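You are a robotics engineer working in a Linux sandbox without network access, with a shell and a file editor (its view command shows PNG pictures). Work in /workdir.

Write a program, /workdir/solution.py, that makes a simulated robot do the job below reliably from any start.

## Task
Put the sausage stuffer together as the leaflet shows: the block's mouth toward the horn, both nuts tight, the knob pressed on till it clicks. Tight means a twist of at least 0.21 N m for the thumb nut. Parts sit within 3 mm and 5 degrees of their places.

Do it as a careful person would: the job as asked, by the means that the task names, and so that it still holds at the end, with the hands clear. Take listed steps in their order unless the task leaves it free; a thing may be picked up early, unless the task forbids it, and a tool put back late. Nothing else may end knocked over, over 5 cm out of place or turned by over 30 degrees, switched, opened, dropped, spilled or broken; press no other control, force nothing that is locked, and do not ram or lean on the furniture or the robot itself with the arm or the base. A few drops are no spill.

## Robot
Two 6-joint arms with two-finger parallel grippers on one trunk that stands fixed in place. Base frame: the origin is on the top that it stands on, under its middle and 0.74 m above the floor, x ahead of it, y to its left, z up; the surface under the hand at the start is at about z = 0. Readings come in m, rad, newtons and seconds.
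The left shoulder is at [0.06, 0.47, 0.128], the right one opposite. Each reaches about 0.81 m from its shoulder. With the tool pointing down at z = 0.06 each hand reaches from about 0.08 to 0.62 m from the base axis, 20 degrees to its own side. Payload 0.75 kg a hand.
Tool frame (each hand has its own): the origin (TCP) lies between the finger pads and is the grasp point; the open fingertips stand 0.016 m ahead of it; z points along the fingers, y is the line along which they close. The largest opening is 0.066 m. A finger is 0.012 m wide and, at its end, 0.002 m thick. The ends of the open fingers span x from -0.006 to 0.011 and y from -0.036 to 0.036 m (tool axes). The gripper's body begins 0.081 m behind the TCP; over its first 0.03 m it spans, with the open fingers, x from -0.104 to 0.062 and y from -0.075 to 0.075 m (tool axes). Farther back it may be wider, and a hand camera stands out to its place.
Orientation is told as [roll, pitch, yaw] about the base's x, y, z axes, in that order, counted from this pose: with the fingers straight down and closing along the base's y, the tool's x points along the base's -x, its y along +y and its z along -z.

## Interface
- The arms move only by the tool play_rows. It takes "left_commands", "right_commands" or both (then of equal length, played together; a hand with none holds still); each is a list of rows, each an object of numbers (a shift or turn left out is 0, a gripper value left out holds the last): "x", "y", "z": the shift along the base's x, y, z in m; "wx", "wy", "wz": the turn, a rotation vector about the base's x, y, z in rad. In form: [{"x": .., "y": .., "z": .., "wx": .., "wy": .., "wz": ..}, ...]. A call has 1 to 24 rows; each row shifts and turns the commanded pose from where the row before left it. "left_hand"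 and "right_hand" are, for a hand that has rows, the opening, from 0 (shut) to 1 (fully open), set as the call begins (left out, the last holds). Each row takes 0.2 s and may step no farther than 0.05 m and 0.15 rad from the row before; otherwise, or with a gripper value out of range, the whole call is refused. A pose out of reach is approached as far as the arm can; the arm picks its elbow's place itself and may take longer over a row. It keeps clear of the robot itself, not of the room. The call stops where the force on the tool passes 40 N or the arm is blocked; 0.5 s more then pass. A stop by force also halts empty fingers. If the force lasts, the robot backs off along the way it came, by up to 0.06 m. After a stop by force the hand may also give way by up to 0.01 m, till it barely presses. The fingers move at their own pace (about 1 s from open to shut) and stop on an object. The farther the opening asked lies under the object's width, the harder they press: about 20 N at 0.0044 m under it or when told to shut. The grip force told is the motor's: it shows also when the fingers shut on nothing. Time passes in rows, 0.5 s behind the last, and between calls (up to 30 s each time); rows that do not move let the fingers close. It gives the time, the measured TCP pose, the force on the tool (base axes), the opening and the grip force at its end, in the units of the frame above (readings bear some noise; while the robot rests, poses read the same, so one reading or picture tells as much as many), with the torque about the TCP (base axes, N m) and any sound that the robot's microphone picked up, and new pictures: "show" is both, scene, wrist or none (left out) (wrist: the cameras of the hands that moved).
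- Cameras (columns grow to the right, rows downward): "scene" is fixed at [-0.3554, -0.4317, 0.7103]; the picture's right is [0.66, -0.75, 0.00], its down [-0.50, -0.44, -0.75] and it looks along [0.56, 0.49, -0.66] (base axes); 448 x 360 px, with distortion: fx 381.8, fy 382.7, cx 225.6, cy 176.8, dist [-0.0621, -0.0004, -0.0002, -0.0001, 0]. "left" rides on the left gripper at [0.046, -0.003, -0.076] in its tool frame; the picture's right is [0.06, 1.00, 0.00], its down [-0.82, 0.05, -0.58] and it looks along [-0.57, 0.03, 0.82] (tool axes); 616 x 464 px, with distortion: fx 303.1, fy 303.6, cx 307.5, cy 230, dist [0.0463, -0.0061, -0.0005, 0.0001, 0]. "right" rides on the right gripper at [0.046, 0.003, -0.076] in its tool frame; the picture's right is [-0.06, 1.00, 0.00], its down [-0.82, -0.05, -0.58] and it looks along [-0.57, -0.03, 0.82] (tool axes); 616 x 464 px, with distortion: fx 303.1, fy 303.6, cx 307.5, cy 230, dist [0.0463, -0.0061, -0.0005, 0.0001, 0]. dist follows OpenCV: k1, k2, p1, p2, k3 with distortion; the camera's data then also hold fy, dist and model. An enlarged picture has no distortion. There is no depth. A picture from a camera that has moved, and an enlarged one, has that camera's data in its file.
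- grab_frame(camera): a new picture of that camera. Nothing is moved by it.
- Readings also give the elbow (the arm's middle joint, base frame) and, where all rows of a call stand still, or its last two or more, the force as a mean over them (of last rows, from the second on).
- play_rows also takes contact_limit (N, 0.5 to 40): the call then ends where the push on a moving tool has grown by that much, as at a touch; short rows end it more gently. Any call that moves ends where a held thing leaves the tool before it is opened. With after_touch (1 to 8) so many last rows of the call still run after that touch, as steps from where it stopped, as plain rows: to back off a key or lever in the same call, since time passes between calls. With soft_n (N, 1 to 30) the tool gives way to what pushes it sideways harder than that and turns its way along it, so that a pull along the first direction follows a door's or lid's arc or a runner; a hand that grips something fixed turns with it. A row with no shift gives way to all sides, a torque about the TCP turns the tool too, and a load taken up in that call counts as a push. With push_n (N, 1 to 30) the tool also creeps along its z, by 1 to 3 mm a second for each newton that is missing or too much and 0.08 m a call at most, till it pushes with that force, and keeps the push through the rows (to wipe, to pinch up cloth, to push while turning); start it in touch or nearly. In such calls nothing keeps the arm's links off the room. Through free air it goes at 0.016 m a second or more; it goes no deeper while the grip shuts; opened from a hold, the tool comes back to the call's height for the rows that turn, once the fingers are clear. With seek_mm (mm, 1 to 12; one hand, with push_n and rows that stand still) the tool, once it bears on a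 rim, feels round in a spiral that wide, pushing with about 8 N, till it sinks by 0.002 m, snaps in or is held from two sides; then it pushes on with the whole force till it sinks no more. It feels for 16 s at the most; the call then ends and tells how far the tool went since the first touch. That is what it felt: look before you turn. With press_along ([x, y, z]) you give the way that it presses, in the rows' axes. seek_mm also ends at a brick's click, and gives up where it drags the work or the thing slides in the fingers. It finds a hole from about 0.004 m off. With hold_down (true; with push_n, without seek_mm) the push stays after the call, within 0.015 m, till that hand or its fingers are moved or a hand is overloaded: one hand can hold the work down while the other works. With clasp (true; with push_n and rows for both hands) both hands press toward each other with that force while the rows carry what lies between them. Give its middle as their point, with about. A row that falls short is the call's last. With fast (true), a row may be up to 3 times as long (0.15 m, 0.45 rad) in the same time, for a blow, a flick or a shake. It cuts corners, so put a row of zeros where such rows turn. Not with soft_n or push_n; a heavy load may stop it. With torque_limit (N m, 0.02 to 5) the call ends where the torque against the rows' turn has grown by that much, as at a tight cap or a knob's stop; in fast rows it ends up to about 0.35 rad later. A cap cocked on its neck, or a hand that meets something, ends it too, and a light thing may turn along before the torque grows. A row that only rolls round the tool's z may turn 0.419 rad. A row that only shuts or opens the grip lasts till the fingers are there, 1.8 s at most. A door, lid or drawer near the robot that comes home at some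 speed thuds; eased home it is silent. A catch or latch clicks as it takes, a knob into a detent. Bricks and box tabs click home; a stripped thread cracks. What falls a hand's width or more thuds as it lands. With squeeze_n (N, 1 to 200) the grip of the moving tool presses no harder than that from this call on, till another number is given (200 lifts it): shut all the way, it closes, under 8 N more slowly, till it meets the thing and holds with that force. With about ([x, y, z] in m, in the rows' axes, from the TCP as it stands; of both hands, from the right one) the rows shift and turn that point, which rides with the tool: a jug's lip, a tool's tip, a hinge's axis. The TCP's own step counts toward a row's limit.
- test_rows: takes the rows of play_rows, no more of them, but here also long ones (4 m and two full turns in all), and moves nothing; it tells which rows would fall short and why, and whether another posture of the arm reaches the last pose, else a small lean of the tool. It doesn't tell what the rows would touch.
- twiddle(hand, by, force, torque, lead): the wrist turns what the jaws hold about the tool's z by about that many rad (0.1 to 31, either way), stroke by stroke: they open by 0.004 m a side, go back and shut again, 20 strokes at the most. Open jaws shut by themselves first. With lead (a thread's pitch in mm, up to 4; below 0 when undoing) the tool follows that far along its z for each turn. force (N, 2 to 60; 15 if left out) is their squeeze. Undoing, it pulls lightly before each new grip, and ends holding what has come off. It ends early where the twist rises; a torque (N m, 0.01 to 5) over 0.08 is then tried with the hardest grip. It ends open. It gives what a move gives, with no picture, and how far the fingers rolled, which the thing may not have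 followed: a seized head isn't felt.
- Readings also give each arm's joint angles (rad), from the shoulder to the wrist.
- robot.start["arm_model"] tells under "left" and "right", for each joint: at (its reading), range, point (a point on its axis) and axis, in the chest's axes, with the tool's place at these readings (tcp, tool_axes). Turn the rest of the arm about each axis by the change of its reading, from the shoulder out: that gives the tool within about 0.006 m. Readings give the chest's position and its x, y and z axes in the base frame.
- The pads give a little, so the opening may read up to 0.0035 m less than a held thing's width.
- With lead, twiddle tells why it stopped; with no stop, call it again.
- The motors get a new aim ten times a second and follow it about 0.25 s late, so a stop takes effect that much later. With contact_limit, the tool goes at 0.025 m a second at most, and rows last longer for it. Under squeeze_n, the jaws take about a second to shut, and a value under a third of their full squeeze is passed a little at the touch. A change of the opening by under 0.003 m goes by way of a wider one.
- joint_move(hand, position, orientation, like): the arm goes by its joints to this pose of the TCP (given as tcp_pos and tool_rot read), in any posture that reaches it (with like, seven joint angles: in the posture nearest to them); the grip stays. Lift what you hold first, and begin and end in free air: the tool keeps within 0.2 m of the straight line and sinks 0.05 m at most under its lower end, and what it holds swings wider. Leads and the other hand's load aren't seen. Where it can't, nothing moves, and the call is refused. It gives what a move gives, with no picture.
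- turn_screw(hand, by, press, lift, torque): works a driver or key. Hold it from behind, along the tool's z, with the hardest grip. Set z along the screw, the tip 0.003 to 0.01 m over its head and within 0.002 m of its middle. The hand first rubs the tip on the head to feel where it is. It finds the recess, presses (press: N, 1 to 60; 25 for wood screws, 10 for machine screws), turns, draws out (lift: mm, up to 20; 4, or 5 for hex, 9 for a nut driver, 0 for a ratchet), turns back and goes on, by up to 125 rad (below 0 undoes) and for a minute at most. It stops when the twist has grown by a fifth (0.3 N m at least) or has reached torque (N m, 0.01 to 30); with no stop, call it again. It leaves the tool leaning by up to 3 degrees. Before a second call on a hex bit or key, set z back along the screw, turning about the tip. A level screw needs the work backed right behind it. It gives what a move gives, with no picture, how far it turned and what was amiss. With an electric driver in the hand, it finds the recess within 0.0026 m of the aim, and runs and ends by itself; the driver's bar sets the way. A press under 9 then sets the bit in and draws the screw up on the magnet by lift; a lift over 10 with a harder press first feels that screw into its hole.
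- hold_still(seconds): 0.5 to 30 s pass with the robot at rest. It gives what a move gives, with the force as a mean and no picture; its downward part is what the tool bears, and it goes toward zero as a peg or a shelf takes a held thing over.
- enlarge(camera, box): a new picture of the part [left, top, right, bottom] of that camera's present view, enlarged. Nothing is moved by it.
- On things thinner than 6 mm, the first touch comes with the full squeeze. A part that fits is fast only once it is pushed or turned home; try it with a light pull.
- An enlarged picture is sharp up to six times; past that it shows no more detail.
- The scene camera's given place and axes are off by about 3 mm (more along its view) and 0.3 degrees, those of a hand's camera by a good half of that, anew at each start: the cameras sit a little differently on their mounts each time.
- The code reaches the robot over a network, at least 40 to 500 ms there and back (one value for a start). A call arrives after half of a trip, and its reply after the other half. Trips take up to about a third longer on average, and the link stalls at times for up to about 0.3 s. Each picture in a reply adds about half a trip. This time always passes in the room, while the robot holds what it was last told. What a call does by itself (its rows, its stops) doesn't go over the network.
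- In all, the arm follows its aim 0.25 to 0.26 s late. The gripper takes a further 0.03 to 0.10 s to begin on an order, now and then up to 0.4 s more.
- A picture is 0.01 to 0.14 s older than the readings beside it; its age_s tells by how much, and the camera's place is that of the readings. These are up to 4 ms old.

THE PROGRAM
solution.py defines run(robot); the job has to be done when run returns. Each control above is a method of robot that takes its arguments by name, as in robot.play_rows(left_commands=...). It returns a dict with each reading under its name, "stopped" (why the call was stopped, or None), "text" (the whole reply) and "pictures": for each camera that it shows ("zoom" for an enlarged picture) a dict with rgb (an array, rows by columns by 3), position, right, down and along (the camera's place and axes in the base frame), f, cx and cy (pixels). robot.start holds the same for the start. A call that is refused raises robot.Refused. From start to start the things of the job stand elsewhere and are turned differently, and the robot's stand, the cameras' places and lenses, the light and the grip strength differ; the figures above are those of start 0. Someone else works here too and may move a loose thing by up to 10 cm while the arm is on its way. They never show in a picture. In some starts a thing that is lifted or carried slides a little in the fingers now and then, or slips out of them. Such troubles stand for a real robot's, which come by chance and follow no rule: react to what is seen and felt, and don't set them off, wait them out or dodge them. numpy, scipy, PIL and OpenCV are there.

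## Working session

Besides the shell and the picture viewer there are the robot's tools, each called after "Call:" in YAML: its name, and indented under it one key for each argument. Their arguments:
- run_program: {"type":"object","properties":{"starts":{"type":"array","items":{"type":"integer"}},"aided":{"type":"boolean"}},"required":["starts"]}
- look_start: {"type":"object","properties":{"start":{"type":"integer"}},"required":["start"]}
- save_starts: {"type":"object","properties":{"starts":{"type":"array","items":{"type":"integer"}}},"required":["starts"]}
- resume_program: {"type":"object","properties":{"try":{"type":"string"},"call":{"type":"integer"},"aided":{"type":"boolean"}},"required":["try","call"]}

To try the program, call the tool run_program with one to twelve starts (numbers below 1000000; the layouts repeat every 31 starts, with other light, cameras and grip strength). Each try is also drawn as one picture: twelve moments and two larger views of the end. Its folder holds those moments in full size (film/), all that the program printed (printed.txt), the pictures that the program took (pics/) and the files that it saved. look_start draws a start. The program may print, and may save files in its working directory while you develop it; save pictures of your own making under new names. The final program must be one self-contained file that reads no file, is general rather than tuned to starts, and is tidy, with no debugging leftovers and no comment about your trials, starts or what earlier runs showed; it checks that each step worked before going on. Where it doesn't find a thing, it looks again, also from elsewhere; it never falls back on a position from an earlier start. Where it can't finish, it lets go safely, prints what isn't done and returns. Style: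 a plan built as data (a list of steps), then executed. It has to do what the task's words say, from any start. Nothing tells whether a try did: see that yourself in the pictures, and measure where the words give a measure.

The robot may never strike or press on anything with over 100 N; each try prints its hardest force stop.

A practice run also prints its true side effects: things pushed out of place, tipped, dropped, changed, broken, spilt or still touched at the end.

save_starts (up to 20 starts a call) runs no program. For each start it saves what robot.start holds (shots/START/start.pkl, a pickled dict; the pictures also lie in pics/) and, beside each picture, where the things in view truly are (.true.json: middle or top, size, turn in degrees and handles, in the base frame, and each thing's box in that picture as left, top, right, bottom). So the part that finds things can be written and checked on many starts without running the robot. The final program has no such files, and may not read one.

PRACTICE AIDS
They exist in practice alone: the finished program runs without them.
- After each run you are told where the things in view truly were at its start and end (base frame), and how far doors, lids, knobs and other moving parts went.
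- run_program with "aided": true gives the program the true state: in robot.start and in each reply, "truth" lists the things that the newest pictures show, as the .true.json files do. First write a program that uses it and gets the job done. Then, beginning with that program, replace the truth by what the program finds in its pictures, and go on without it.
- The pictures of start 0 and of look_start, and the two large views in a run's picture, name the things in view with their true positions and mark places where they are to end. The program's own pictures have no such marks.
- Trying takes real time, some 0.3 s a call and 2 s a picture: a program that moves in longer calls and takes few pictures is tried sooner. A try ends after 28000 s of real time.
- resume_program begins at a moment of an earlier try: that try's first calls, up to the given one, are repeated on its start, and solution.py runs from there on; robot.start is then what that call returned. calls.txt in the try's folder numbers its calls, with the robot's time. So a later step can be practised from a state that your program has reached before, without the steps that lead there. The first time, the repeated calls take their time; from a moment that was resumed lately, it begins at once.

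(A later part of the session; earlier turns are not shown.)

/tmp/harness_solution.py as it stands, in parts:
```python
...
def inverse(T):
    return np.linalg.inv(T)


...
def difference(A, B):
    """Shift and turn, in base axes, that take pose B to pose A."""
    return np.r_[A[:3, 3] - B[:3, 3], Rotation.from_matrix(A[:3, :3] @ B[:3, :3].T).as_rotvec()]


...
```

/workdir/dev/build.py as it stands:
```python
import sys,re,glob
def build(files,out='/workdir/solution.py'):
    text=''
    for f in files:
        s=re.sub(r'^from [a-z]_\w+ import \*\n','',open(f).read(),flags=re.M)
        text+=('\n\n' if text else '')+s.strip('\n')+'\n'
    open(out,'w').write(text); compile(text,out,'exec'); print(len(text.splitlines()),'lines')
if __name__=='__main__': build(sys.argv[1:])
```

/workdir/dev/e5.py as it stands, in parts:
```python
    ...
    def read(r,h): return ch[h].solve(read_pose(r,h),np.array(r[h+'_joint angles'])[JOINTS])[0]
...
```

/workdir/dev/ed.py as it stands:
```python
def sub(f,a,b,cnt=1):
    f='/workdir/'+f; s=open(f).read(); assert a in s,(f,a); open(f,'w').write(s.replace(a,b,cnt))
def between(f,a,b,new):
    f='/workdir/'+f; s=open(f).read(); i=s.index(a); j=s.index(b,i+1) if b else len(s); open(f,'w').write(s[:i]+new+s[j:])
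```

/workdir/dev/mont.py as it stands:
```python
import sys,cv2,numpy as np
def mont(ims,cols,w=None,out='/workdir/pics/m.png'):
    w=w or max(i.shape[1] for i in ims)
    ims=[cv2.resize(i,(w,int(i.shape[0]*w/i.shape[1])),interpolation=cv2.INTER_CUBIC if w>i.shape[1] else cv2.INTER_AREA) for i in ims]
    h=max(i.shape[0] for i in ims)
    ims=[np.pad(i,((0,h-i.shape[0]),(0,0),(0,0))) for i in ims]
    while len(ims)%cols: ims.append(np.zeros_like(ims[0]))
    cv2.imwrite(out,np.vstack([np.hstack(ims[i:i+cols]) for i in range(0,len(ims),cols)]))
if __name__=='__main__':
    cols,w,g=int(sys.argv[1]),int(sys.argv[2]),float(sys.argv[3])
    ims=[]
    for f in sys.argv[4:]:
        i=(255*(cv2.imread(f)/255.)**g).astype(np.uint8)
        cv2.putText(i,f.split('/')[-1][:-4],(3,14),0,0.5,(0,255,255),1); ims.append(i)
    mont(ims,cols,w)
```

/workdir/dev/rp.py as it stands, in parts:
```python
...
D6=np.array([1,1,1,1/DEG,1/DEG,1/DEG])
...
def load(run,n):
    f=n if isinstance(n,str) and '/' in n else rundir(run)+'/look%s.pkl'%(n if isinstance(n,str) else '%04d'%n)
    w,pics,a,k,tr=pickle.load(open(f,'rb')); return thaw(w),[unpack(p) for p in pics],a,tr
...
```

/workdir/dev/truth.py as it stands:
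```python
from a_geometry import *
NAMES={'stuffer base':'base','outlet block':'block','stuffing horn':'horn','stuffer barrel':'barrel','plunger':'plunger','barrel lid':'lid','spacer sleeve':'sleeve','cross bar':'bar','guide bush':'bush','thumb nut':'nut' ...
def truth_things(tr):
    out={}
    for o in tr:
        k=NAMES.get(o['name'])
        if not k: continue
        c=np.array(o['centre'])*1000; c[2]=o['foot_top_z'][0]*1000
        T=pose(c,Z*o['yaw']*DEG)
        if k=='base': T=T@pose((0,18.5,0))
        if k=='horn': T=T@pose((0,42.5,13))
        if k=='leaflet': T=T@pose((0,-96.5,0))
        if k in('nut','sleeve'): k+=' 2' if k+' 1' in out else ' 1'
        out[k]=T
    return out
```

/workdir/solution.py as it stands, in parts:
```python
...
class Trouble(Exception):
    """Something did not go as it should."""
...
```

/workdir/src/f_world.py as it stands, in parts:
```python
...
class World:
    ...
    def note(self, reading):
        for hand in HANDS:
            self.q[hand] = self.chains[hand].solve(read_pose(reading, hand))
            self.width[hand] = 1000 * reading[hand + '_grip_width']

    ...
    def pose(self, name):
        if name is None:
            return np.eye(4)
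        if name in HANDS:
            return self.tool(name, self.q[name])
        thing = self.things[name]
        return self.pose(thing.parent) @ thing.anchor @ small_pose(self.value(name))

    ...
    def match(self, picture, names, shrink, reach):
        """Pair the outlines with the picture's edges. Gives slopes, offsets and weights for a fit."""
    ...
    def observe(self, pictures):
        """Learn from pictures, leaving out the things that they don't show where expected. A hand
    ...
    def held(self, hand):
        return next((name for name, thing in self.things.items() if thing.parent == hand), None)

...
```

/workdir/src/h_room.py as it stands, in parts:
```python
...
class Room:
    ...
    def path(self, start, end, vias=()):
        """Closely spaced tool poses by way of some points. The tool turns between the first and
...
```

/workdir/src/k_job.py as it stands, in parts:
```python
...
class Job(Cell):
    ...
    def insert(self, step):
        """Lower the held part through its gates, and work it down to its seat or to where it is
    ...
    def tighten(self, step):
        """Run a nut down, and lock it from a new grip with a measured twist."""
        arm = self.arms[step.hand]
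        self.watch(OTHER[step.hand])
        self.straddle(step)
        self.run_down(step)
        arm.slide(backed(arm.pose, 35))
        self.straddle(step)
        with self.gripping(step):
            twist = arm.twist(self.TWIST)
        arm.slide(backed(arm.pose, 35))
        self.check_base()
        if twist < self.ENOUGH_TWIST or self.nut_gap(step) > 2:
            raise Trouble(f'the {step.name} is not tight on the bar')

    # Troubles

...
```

```bash
cd /workdir/dev && cat > /tmp/t2.py <<'EOF'
import sys; sys.path.insert(0,'/workdir/dev')
from rp import *
d='/workdir/runs/041_start1156'; log=pickle.load(open(d+'/log.pkl','rb'))
w,pics,a,tr=load('041_start1156',120); w.observe(pics)
last=None; out=[]
for n,name,k,r in log:
    if 62<=n<=223 and name=='play_rows' and 'left_commands' in k:
        w.note(r); T=inverse(w.pose('base'))@w.pose('block'); v=difference(T,np.eye(4))*D6
        if v[2]<22.8 and (last is None or abs(v-last).max()>.45): out.append('%d %s'%(n,v)); last=v
for i in range(0,len(out),3): print('   '.join(o.ljust(40) for o in out[i:i+3]))
EOF
python3 /tmp/t2.py; cd /workdir; for d in runs/039_* runs/040_* runs/041_*; do awk '/^STEP/{if(s)printf "%s ",c; s=1;c=0} /lowered/{c++} END{print ""}' $d/printed.txt; done | awk '{for(i=3;i<=NF;i++) a[i]=a[i]" "$i} END{for(i=3;i<=16;i++) print i-2":"a[i]}'
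```

```text
67 [1.0 -0.4 21.4 -0.5 -0.5 -0.2]          70 [0.5 -0.3 21.5 -0.5 0.2 0.8]            72 [-0.1 -1.3 21.3 -0.4 -0.5 -1.6]      
78 [0.0 -1.1 20.4 -0.6 -0.4 -0.4]          81 [-0.1 -1.0 20.6 -0.7 0.3 0.7]           82 [-0.2 -0.7 20.5 -0.2 0.2 1.0]        
83 [-0.5 -1.6 20.8 -0.6 -0.4 -1.8]         90 [0.3 -0.3 20.9 0.1 -0.1 -0.3]           93 [0.0 -0.5 21.0 -0.0 0.5 0.7]         
95 [0.1 -1.0 21.0 -0.1 -0.5 -1.4]          99 [0.2 -0.5 20.8 -0.0 -0.5 0.0]           102 [-0.2 -0.5 20.9 -0.1 0.5 1.0]       
104 [-0.2 -1.0 20.7 0.1 -0.4 -1.5]         110 [0.6 -0.1 21.3 0.0 -0.2 -0.1]          113 [0.4 -0.3 21.5 -0.1 0.3 1.0]        
115 [0.6 -0.2 21.5 -0.1 -0.7 -1.3]         124 [1.5 0.8 22.0 0.5 -0.5 -0.2]           126 [1.1 0.8 22.0 0.3 0.4 0.6]          
127 [1.3 0.3 22.0 0.3 -0.8 -1.5]           130 [1.0 0.5 21.3 0.5 -0.3 -0.1]           133 [0.4 0.2 21.3 0.3 0.1 1.1]          
135 [0.5 -0.2 21.3 0.4 -0.7 -1.6]          142 [0.8 0.7 21.3 0.3 -0.4 0.2]            145 [0.5 0.5 21.5 0.3 0.2 1.0]          
146 [0.3 0.7 21.4 0.8 0.2 1.3]             147 [0.7 0.1 21.2 0.3 -0.5 -1.4]           154 [1.0 0.3 21.0 -0.1 -0.5 -0.3]       
157 [0.6 0.1 21.0 -0.4 0.2 0.9]            158 [0.4 0.3 21.0 0.1 0.1 1.2]             159 [0.2 -0.4 20.5 -0.1 -0.5 -1.7]      
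179 [0.4 0.4 20.5 0.3 -0.1 0.0]            182 [0.3 0.2 20.9 0.3 0.7 0.8]             184 [0.6 -0.4 20.7 0.4 -0.8 -1.5]       
189 [0.5 -0.2 20.3 0.2 -0.5 -0.1]          192 [0.2 -0.0 20.6 0.3 0.5 0.6]            194 [0.3 -0.5 20.6 0.4 -0.8 -1.4]       
204 [0.8 0.0 20.2 0.4 -0.6 -0.0]           207 [0.4 0.3 20.6 0.5 0.8 0.5]             208 [0.3 0.5 20.5 1.0 0.6 0.9]          
209 [0.2 -0.0 20.7 0.5 -0.6 -1.5]          213 [0.4 0.3 20.3 0.6 -0.1 0.1]            216 [0.1 -0.1 20.4 0.5 0.4 1.0]         
218 [-0.6 -0.6 18.9 0.3 -0.6 -1.2]         219 [-0.5 -0.5 16.8 0.3 -0.6 -1.3]         220 [0.0 -0.2 15.0 0.4 0.2 -0.1]        
1: 4 4 4 4 6 5 6 18 4 4 4 6 4 4 4 9 6 4 5 4 4 15 6 4 5 6 44 6 4 4 4 13 4 4
2: 4 4 4 4 4 4 4 4 4 4 4 4 6 4 4 4 4 4 4 4 4 4 4 4 4 4 4 4 4 4 4 4 4 4
3: 2 2 2 2 2 2 2 2 2 2 2 2 2 2 2 2 2 2 2 2 2 2 2 2 2 2 2 2 2 2 2 2 2 2
4: 6 2 2 2 2 2 2 2 2 2 2 2 2 2 2 2 2 2 2 2 2 2 2 2 2 2 2 2 2 2 2 2 2 2
5: 4 4 4 4 4 4 4 4 4 4 4 4 4 4 4 4 4 4 4 4 4 4 4 4 4 4 4 4 4 4 4 4 4
6: 2 2 2 2 2 2 2 2 2 2 2 2 2 2 2 2 2 2 2 2 2 2 2 2 2 2 2 2 2 2 2 2 2
7: 2 2 2 2 2 3 2 2 2 2 2 2 2 2 2 2 2 2 2 2 2 2 2 2 2 2 2 2 2 2 2 2 2
8: 4 4 4 4 4 4 4 4 4 4 4 4 8 4 4 4 4 4 4 4 4 4 4 4 4 4 4 4 4 4 4 4 4
9: 4 4 4 4 4 4 4 4 4 4 4 4 5 4 4 4 4 4 4 4 4 4 4 4 4 4 4 4 4 4 4 4 4
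10: 2 2 2 2 2 2 2 2 2 2 2 2 2 2 2 2 2 2 2 2 2 2 2 2 2 2 2 2 2 2 2 2 2
11: 0 0 0 0 0 0 0 0 0 0 0 0 0 0 0 0 0 0 0 0 0 0 0 0 0 0 0 0 0 0 0 0 0
12: 2 2 2 2 2 2 2 2 2 2 2 2 2 2 2 2 2 2 2 2 2 2 2 2 2 2 2 2 2 2 2 2 2
13: 0 0 0 0 0 0 0 0 0 0 0 0 0 0 0 0 0 0 0 0 0 0 0 0 0 0 0 0 0 0 0 0 0
14: 2 2 2 2 2 2 2 2 2 2 2 2 2 2 2 2 2 2 2 2 2 2 2 2 2 2 2 2 2 2 2 2 2
```

```bash
cd /workdir && rm -f pics/m.png && python3 dev/mont.py 2 700 1 runs/041_start1156/ov0060r.jpg runs/041_start1156/ov0228r.jpg
```

```text
(no output)
```

View /workdir/pics/m.png

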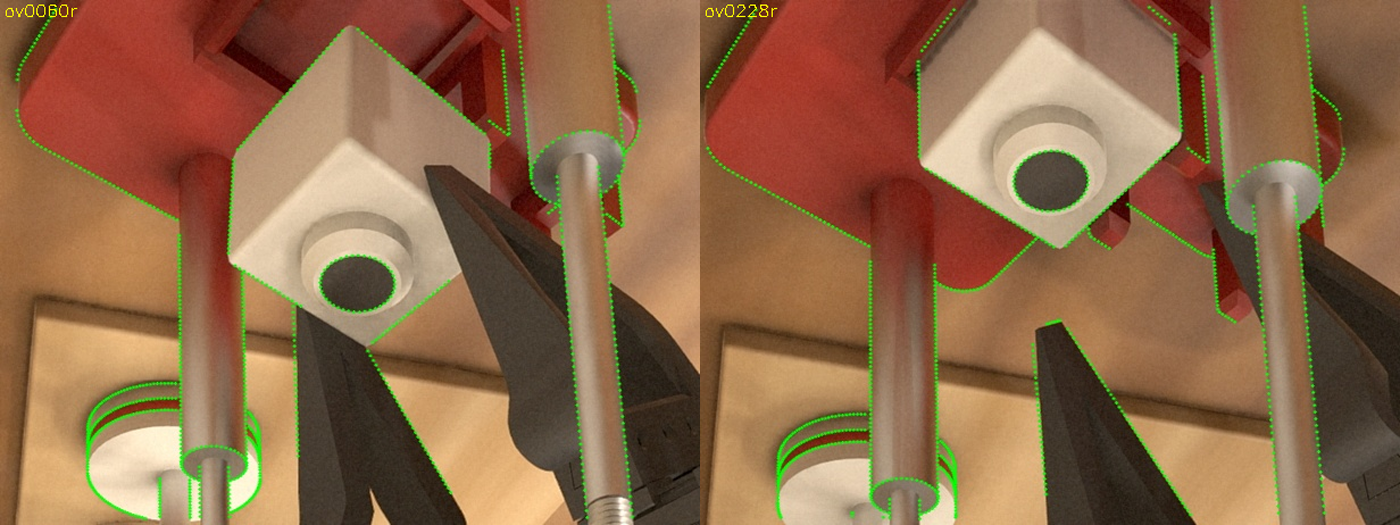

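```bash
cd /workdir/dev && cat > bk.py <<'EOF'
from rp import *
import re
from multiprocessing import Pool
def one(d):
    lines=open(d+'/printed.txt').read().split('fit block\n')[1].split('STEP')[0].split('\n')
    log={n:r for n,name,k,r in pickle.load(open(d+'/log.pkl','rb'))}; w=None; out=[]; prev=None; first=True
    for l in lines:
        m=re.match(r' +look (\d+) lrs',l)
        if m:
            w,pics,a,tr=load('',d+'/look%04d.pkl'%int(m[1])); w.observe(pics)
        m=re.match(r' +(push|nudge) +(\d+)',l)
        if m and w and w.held('left'):
            w.note(log[int(m[2])]); v=difference(inverse(w.pose('base'))@w.pose('block'),np.eye(4))*D6
            if m[1]=='push' and prev is not None and prev[2]>22.8 and v[2]<22.8: out.append((v[2]<19,prev,v))
            prev=v
    return d[-14:],out,difference(inverse(w.pose('base'))@w.pose('block'),np.eye(4))*D6
ds=sorted(sum((glob.glob('/workdir/runs/%s_*'%r) for r in sys.argv[1:]),[]))
res=Pool(2).map(one,[d for d in ds if 'placed block' in open(d+'/printed.txt').read()])
pickle.dump(res,open('/tmp/bk.pkl','wb'))
np.set_printoptions(formatter={'float':lambda v:'%5.2f'%v})
F=np.array([f for _,_,f in res]); print('final mean',F.mean(0),'sd',F.std(0),'\n min',F.min(0),'max',F.max(0))
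for ok in (True,False):
    A=np.array([np.r_[o[0][1],o[0][2]] for _,o,_ in res if o and o[0][0]==ok]); print(ok,len(A),'\n mean',A.mean(0),'\n sd  ',A.std(0),'\n min ',A.min(0),'\n max ',A.max(0))
for d,o,f in res:
    if o and not o[0][0]: print(d,len(o),o[0][1][[0,1,5]],o[0][2][[0,1,2,5]],'final',f[[0,1,5]])
EOF
python3 bk.py 026 027 034 039 040 041
```

```text
final mean [ 0.10  0.07 15.45 -0.02  0.09  0.02] sd [ 0.29  0.30  0.12  0.17  0.12  0.28] 
 min [-0.54 -0.51 14.81 -0.51 -0.16 -0.48] max [ 0.60  0.64 15.73  0.33  0.35  0.73]
True 25 
 mean [-0.09  0.01 24.67  0.01  0.03  0.03  0.52 -0.00 16.90  0.03 -0.15  0.01] 
 sd   [ 0.33  0.39  0.52  0.08  0.11  0.13  0.60  0.74  0.65  0.15  0.17  0.10] 
 min  [-0.93 -0.68 23.67 -0.08 -0.19 -0.26 -0.77 -1.02 15.49 -0.34 -0.60 -0.17] 
 max  [ 0.39  1.44 25.65  0.23  0.31  0.28  1.79  1.67 18.32  0.27  0.13  0.19]
False 32 
 mean [ 0.04 -0.09 24.45 -0.03  0.02 -0.01  0.55  0.16 20.74  0.07 -0.34 -0.06] 
 sd   [ 0.40  0.29  0.70  0.11  0.12  0.14  0.76  0.79  0.58  0.26  0.24  0.21] 
 min  [-0.62 -0.56 23.24 -0.24 -0.18 -0.32 -0.93 -1.16 19.32 -0.27 -0.94 -0.48] 
 max  [ 0.87  0.76 25.66  0.23  0.25  0.32  2.25  2.17 21.99  0.60  0.23  0.30]
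ns/026_start37 1 [-0.08  0.76 -0.01] [ 0.89 -1.16 20.83 -0.48] final [-0.05  0.30  0.12]
ns/026_start38 1 [ 0.50 -0.37  0.17] [ 1.70  0.41 21.43 -0.16] final [-0.36 -0.23 -0.44]
ns/026_start43 1 [-0.43 -0.06  0.01] [ 0.68 -0.48 21.51 -0.18] final [ 0.44  0.38 -0.11]
s/027_start195 1 [ 0.22 -0.02 -0.21] [ 0.61  0.12 20.51  0.03] final [ 0.44  0.40  0.02]
s/027_start324 1 [-0.02 -0.56  0.05] [-0.62  1.48 20.55  0.13] final [-0.25 -0.37 -0.45]
s/027_start356 4 [-0.61  0.36  0.11] [ 2.00  0.81 21.05 -0.30] final [ 0.47  0.18  0.10]
s/027_start390 1 [ 0.29 -0.10  0.19] [-0.27 -0.03 20.82  0.00] final [ 0.20  0.04 -0.13]
ns/027_start62 2 [-0.53  0.42  0.07] [-0.27  0.46 20.51 -0.03] final [ 0.33  0.37  0.07]
ns/027_start96 2 [ 0.53 -0.43 -0.16] [ 1.01  1.77 21.49 -0.09] final [ 0.30  0.34 -0.05]
s/034_start163 1 [-0.39 -0.00 -0.07] [ 1.13 -1.07 21.15 -0.20] final [-0.26  0.38 -0.27]
s/034_start498 1 [ 0.26  0.21  0.04] [-0.25  0.07 20.58  0.17] final [-0.42 -0.37 -0.24]
s/034_start539 2 [-0.48 -0.35  0.01] [ 1.64 -0.24 21.99 -0.19] final [ 0.27 -0.07  0.02]
s/039_start415 1 [ 0.87 -0.18  0.32] [ 0.42  0.24 19.94 -0.47] final [ 0.36 -0.31  0.16]
s/039_start442 1 [ 0.43  0.27  0.16] [ 0.45  0.45 20.56 -0.19] final [-0.26 -0.51  0.02]
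s/039_start444 1 [ 0.05 -0.15  0.00] [ 0.61 -0.07 20.84 -0.38] final [ 0.19  0.15 -0.04]
s/039_start448 1 [ 0.32 -0.23 -0.10] [ 0.94 -0.85 21.26  0.21] final [ 0.45  0.57  0.09]
s/039_start471 1 [-0.38  0.26 -0.01] [ 0.67 -0.62 21.31 -0.32] final [ 0.44  0.01 -0.16]
s/039_start496 5 [ 0.38 -0.28 -0.19] [ 0.79  0.07 20.62  0.05] final [ 0.60  0.44  0.07]
s/039_start540 1 [ 0.24  0.29 -0.06] [ 0.46 -0.93 20.67 -0.08] final [ 0.45  0.64  0.13]
s/040_start444 2 [-0.02 -0.21 -0.13] [ 0.90 -0.06 20.66 -0.48] final [ 0.28 -0.05 -0.13]
s/040_start629 1 [-0.13 -0.14 -0.05] [-0.05  2.17 20.75  0.19] final [ 0.13  0.20 -0.40]
s/040_start654 1 [ 0.45 -0.24  0.02] [ 1.32 -1.00 19.84 -0.16] final [ 0.31  0.33 -0.08]
s/040_start669 1 [ 0.69 -0.10 -0.14] [ 0.50 -0.03 19.32  0.12] final [ 0.29 -0.33  0.02]
s/040_start688 1 [ 0.23 -0.16 -0.32] [-0.00  0.35 19.65  0.11] final [ 0.16 -0.05 -0.12]
ns/040_start96 4 [-0.03  0.09  0.06] [-0.09  0.41 20.21  0.09] final [ 0.35  0.39 -0.09]
/041_start1024 1 [-0.62 -0.55 -0.19] [ 2.25  0.42 21.41 -0.09] final [ 0.35 -0.28 -0.19]
/041_start1090 1 [-0.17 -0.12 -0.04] [-0.63  0.79 20.55  0.30] final [ 0.09 -0.05  0.55]
/041_start1124 1 [-0.35 -0.16 -0.13] [-0.93  0.76 20.67  0.06] final [ 0.24  0.44 -0.06]
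/041_start1156 13 [-0.01 -0.52  0.03] [ 1.25  0.46 20.97 -0.03] final [ 0.34  0.34 -0.06]
/041_start1189 1 [-0.57 -0.23  0.27] [ 0.47  0.35 20.89  0.12] final [ 0.18 -0.06 -0.48]
/041_start1253 1 [ 0.25 -0.29  0.05] [ 0.34 -0.90 19.96  0.04] final [-0.10  0.57 -0.04]
/041_start1317 3 [ 0.25 -0.07  0.03] [-0.24  0.84 21.35  0.19] final [ 0.58  0.32  0.06]
```

```bash
cd /workdir && python3 dev/build.py src/*.py && awk 'length>120' solution.py | wc -l; grep -n "open(\|pickle\|print(\|truth\|^import\|^from" solution.py; sed -n '600,604p' runs/041_start1156/calls.txt | cut -c1-250; ls runs/041_start1156/pics | wc -l; ls runs/041_start1156/pics | tail -4
python3 - <<'EOF'
import ast,collections,re
src=open('/workdir/solution.py').read(); tree=ast.parse(src)
names=collections.Counter(re.findall(r'[A-Za-z_]\w*',src))
for n in ast.walk(tree):
    if isinstance(n,(ast.FunctionDef,ast.ClassDef)) and names[n.name]<2 and not n.name.startswith('__'): print('unused def',n.name)
    if isinstance(n,ast.FunctionDef):
        st={x.id for x in ast.walk(n) if isinstance(x,ast.Name) and isinstance(x.ctx,ast.Store)}|{a.arg for a in n.args.args}
        ld={x.id for x in ast.walk(n) if isinstance(x,ast.Name) and isinstance(x.ctx,ast.Load)}
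        if st-ld-{'_','self'}: print('unused local',n.name,st-ld-{'_','self'})
print([k for k,v in names.items() if k.isupper() and len(k)>2 and v<2])
EOF
grep -n "^ *#" solution.py | grep -v -- "-----" | cut -c1-130
```

```text
2417 lines
0
7:import contextlib
8:import functools
9:import itertools
10:from typing import NamedTuple
12:import cv2
13:import numpy as np
14:from scipy.ndimage import gaussian_filter1d
15:from scipy.spatial import ConvexHull
16:from scipy.spatial.transform import Rotation
2394:                print(f'{step.action} {step.name}: {trouble}')
2415:            print('Not done: ' + '; '.join(f'{rest.action} {rest.name}' for rest in PLAN[index:]))
2417:    print('The stuffer is put together.')
600 897.9 s enlarge
601 901.2 s play_rows
602 902.2 s play_rows
603 903.6 s play_rows
604 911.5 s play_rows
526
872_zoom.json
872_zoom.png
873_zoom.json
873_zoom.png
['INTER_LINEAR', 'BORDER_REPLICATE']
19:# Poses (4 x 4 matrices or stacks of them; lengths are in mm throughout, angles in rad)
96:# Shapes: sampled edges for matching, convex bodies for hiding and clearance
102:# Mix of log r, g, b that is higher on a material than on what lies around it.
303:# The kit and the robot. The base's frame lies under its pocket, x along the posts, horn to -y
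508:# Pictures
597:# Arm kinematics
663:# What is known: one Kalman filter over the cameras, the arms' errors and the things' poses
747:    # The state
808:    # True poses, and how they vary with the state
873:    # What a camera should see
931:    # Learning from a picture
1057:# Finding things whose place is unknown
1243:# Free space: clearance, routes, grasps and viewpoints
1384:# The angle between the tool's axis and the line of sight that passes clear of the open fingers.
1386:# The point of the tool that bears on a held thing.
1475:# Moving an arm whose joints are soft and stick
1653:# Looking about
1656:# The middle of the space that both hands reach.
1658:# Azimuth, slope and roll of a hand's camera, in degrees.
1873:# The plan
1923:# Doing it
1930:    # Torque readings include the wrist's friction and noise, so these lie well over 0.21 N m.
1938:    # Looking
2037:    # Picking up and putting down
2169:    # Fitting
2290:    # Tightening
2351:    # Troubles
```

```bash
cd /workdir/dev && python3 - <<'EOF'
from ed import *
sub('src/k_job.py','''            raise Trouble(f'the {step.name} is not tight on the bar')
''','''            raise Trouble(f'the {step.name} is not tight on the bar')
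        print(f'{step.name.capitalize()} is tight at a reading of {twist:.2f} N m.')
''')
EOF
cd /workdir && python3 dev/build.py src/*.py && awk 'length>120' solution.py | wc -l && cp solution.py dev/clean_042.py && md5sum solution.py
```

```text
2418 lines
0
a03cfe2d65e5120e466b5221e1dfb834  solution.py
```

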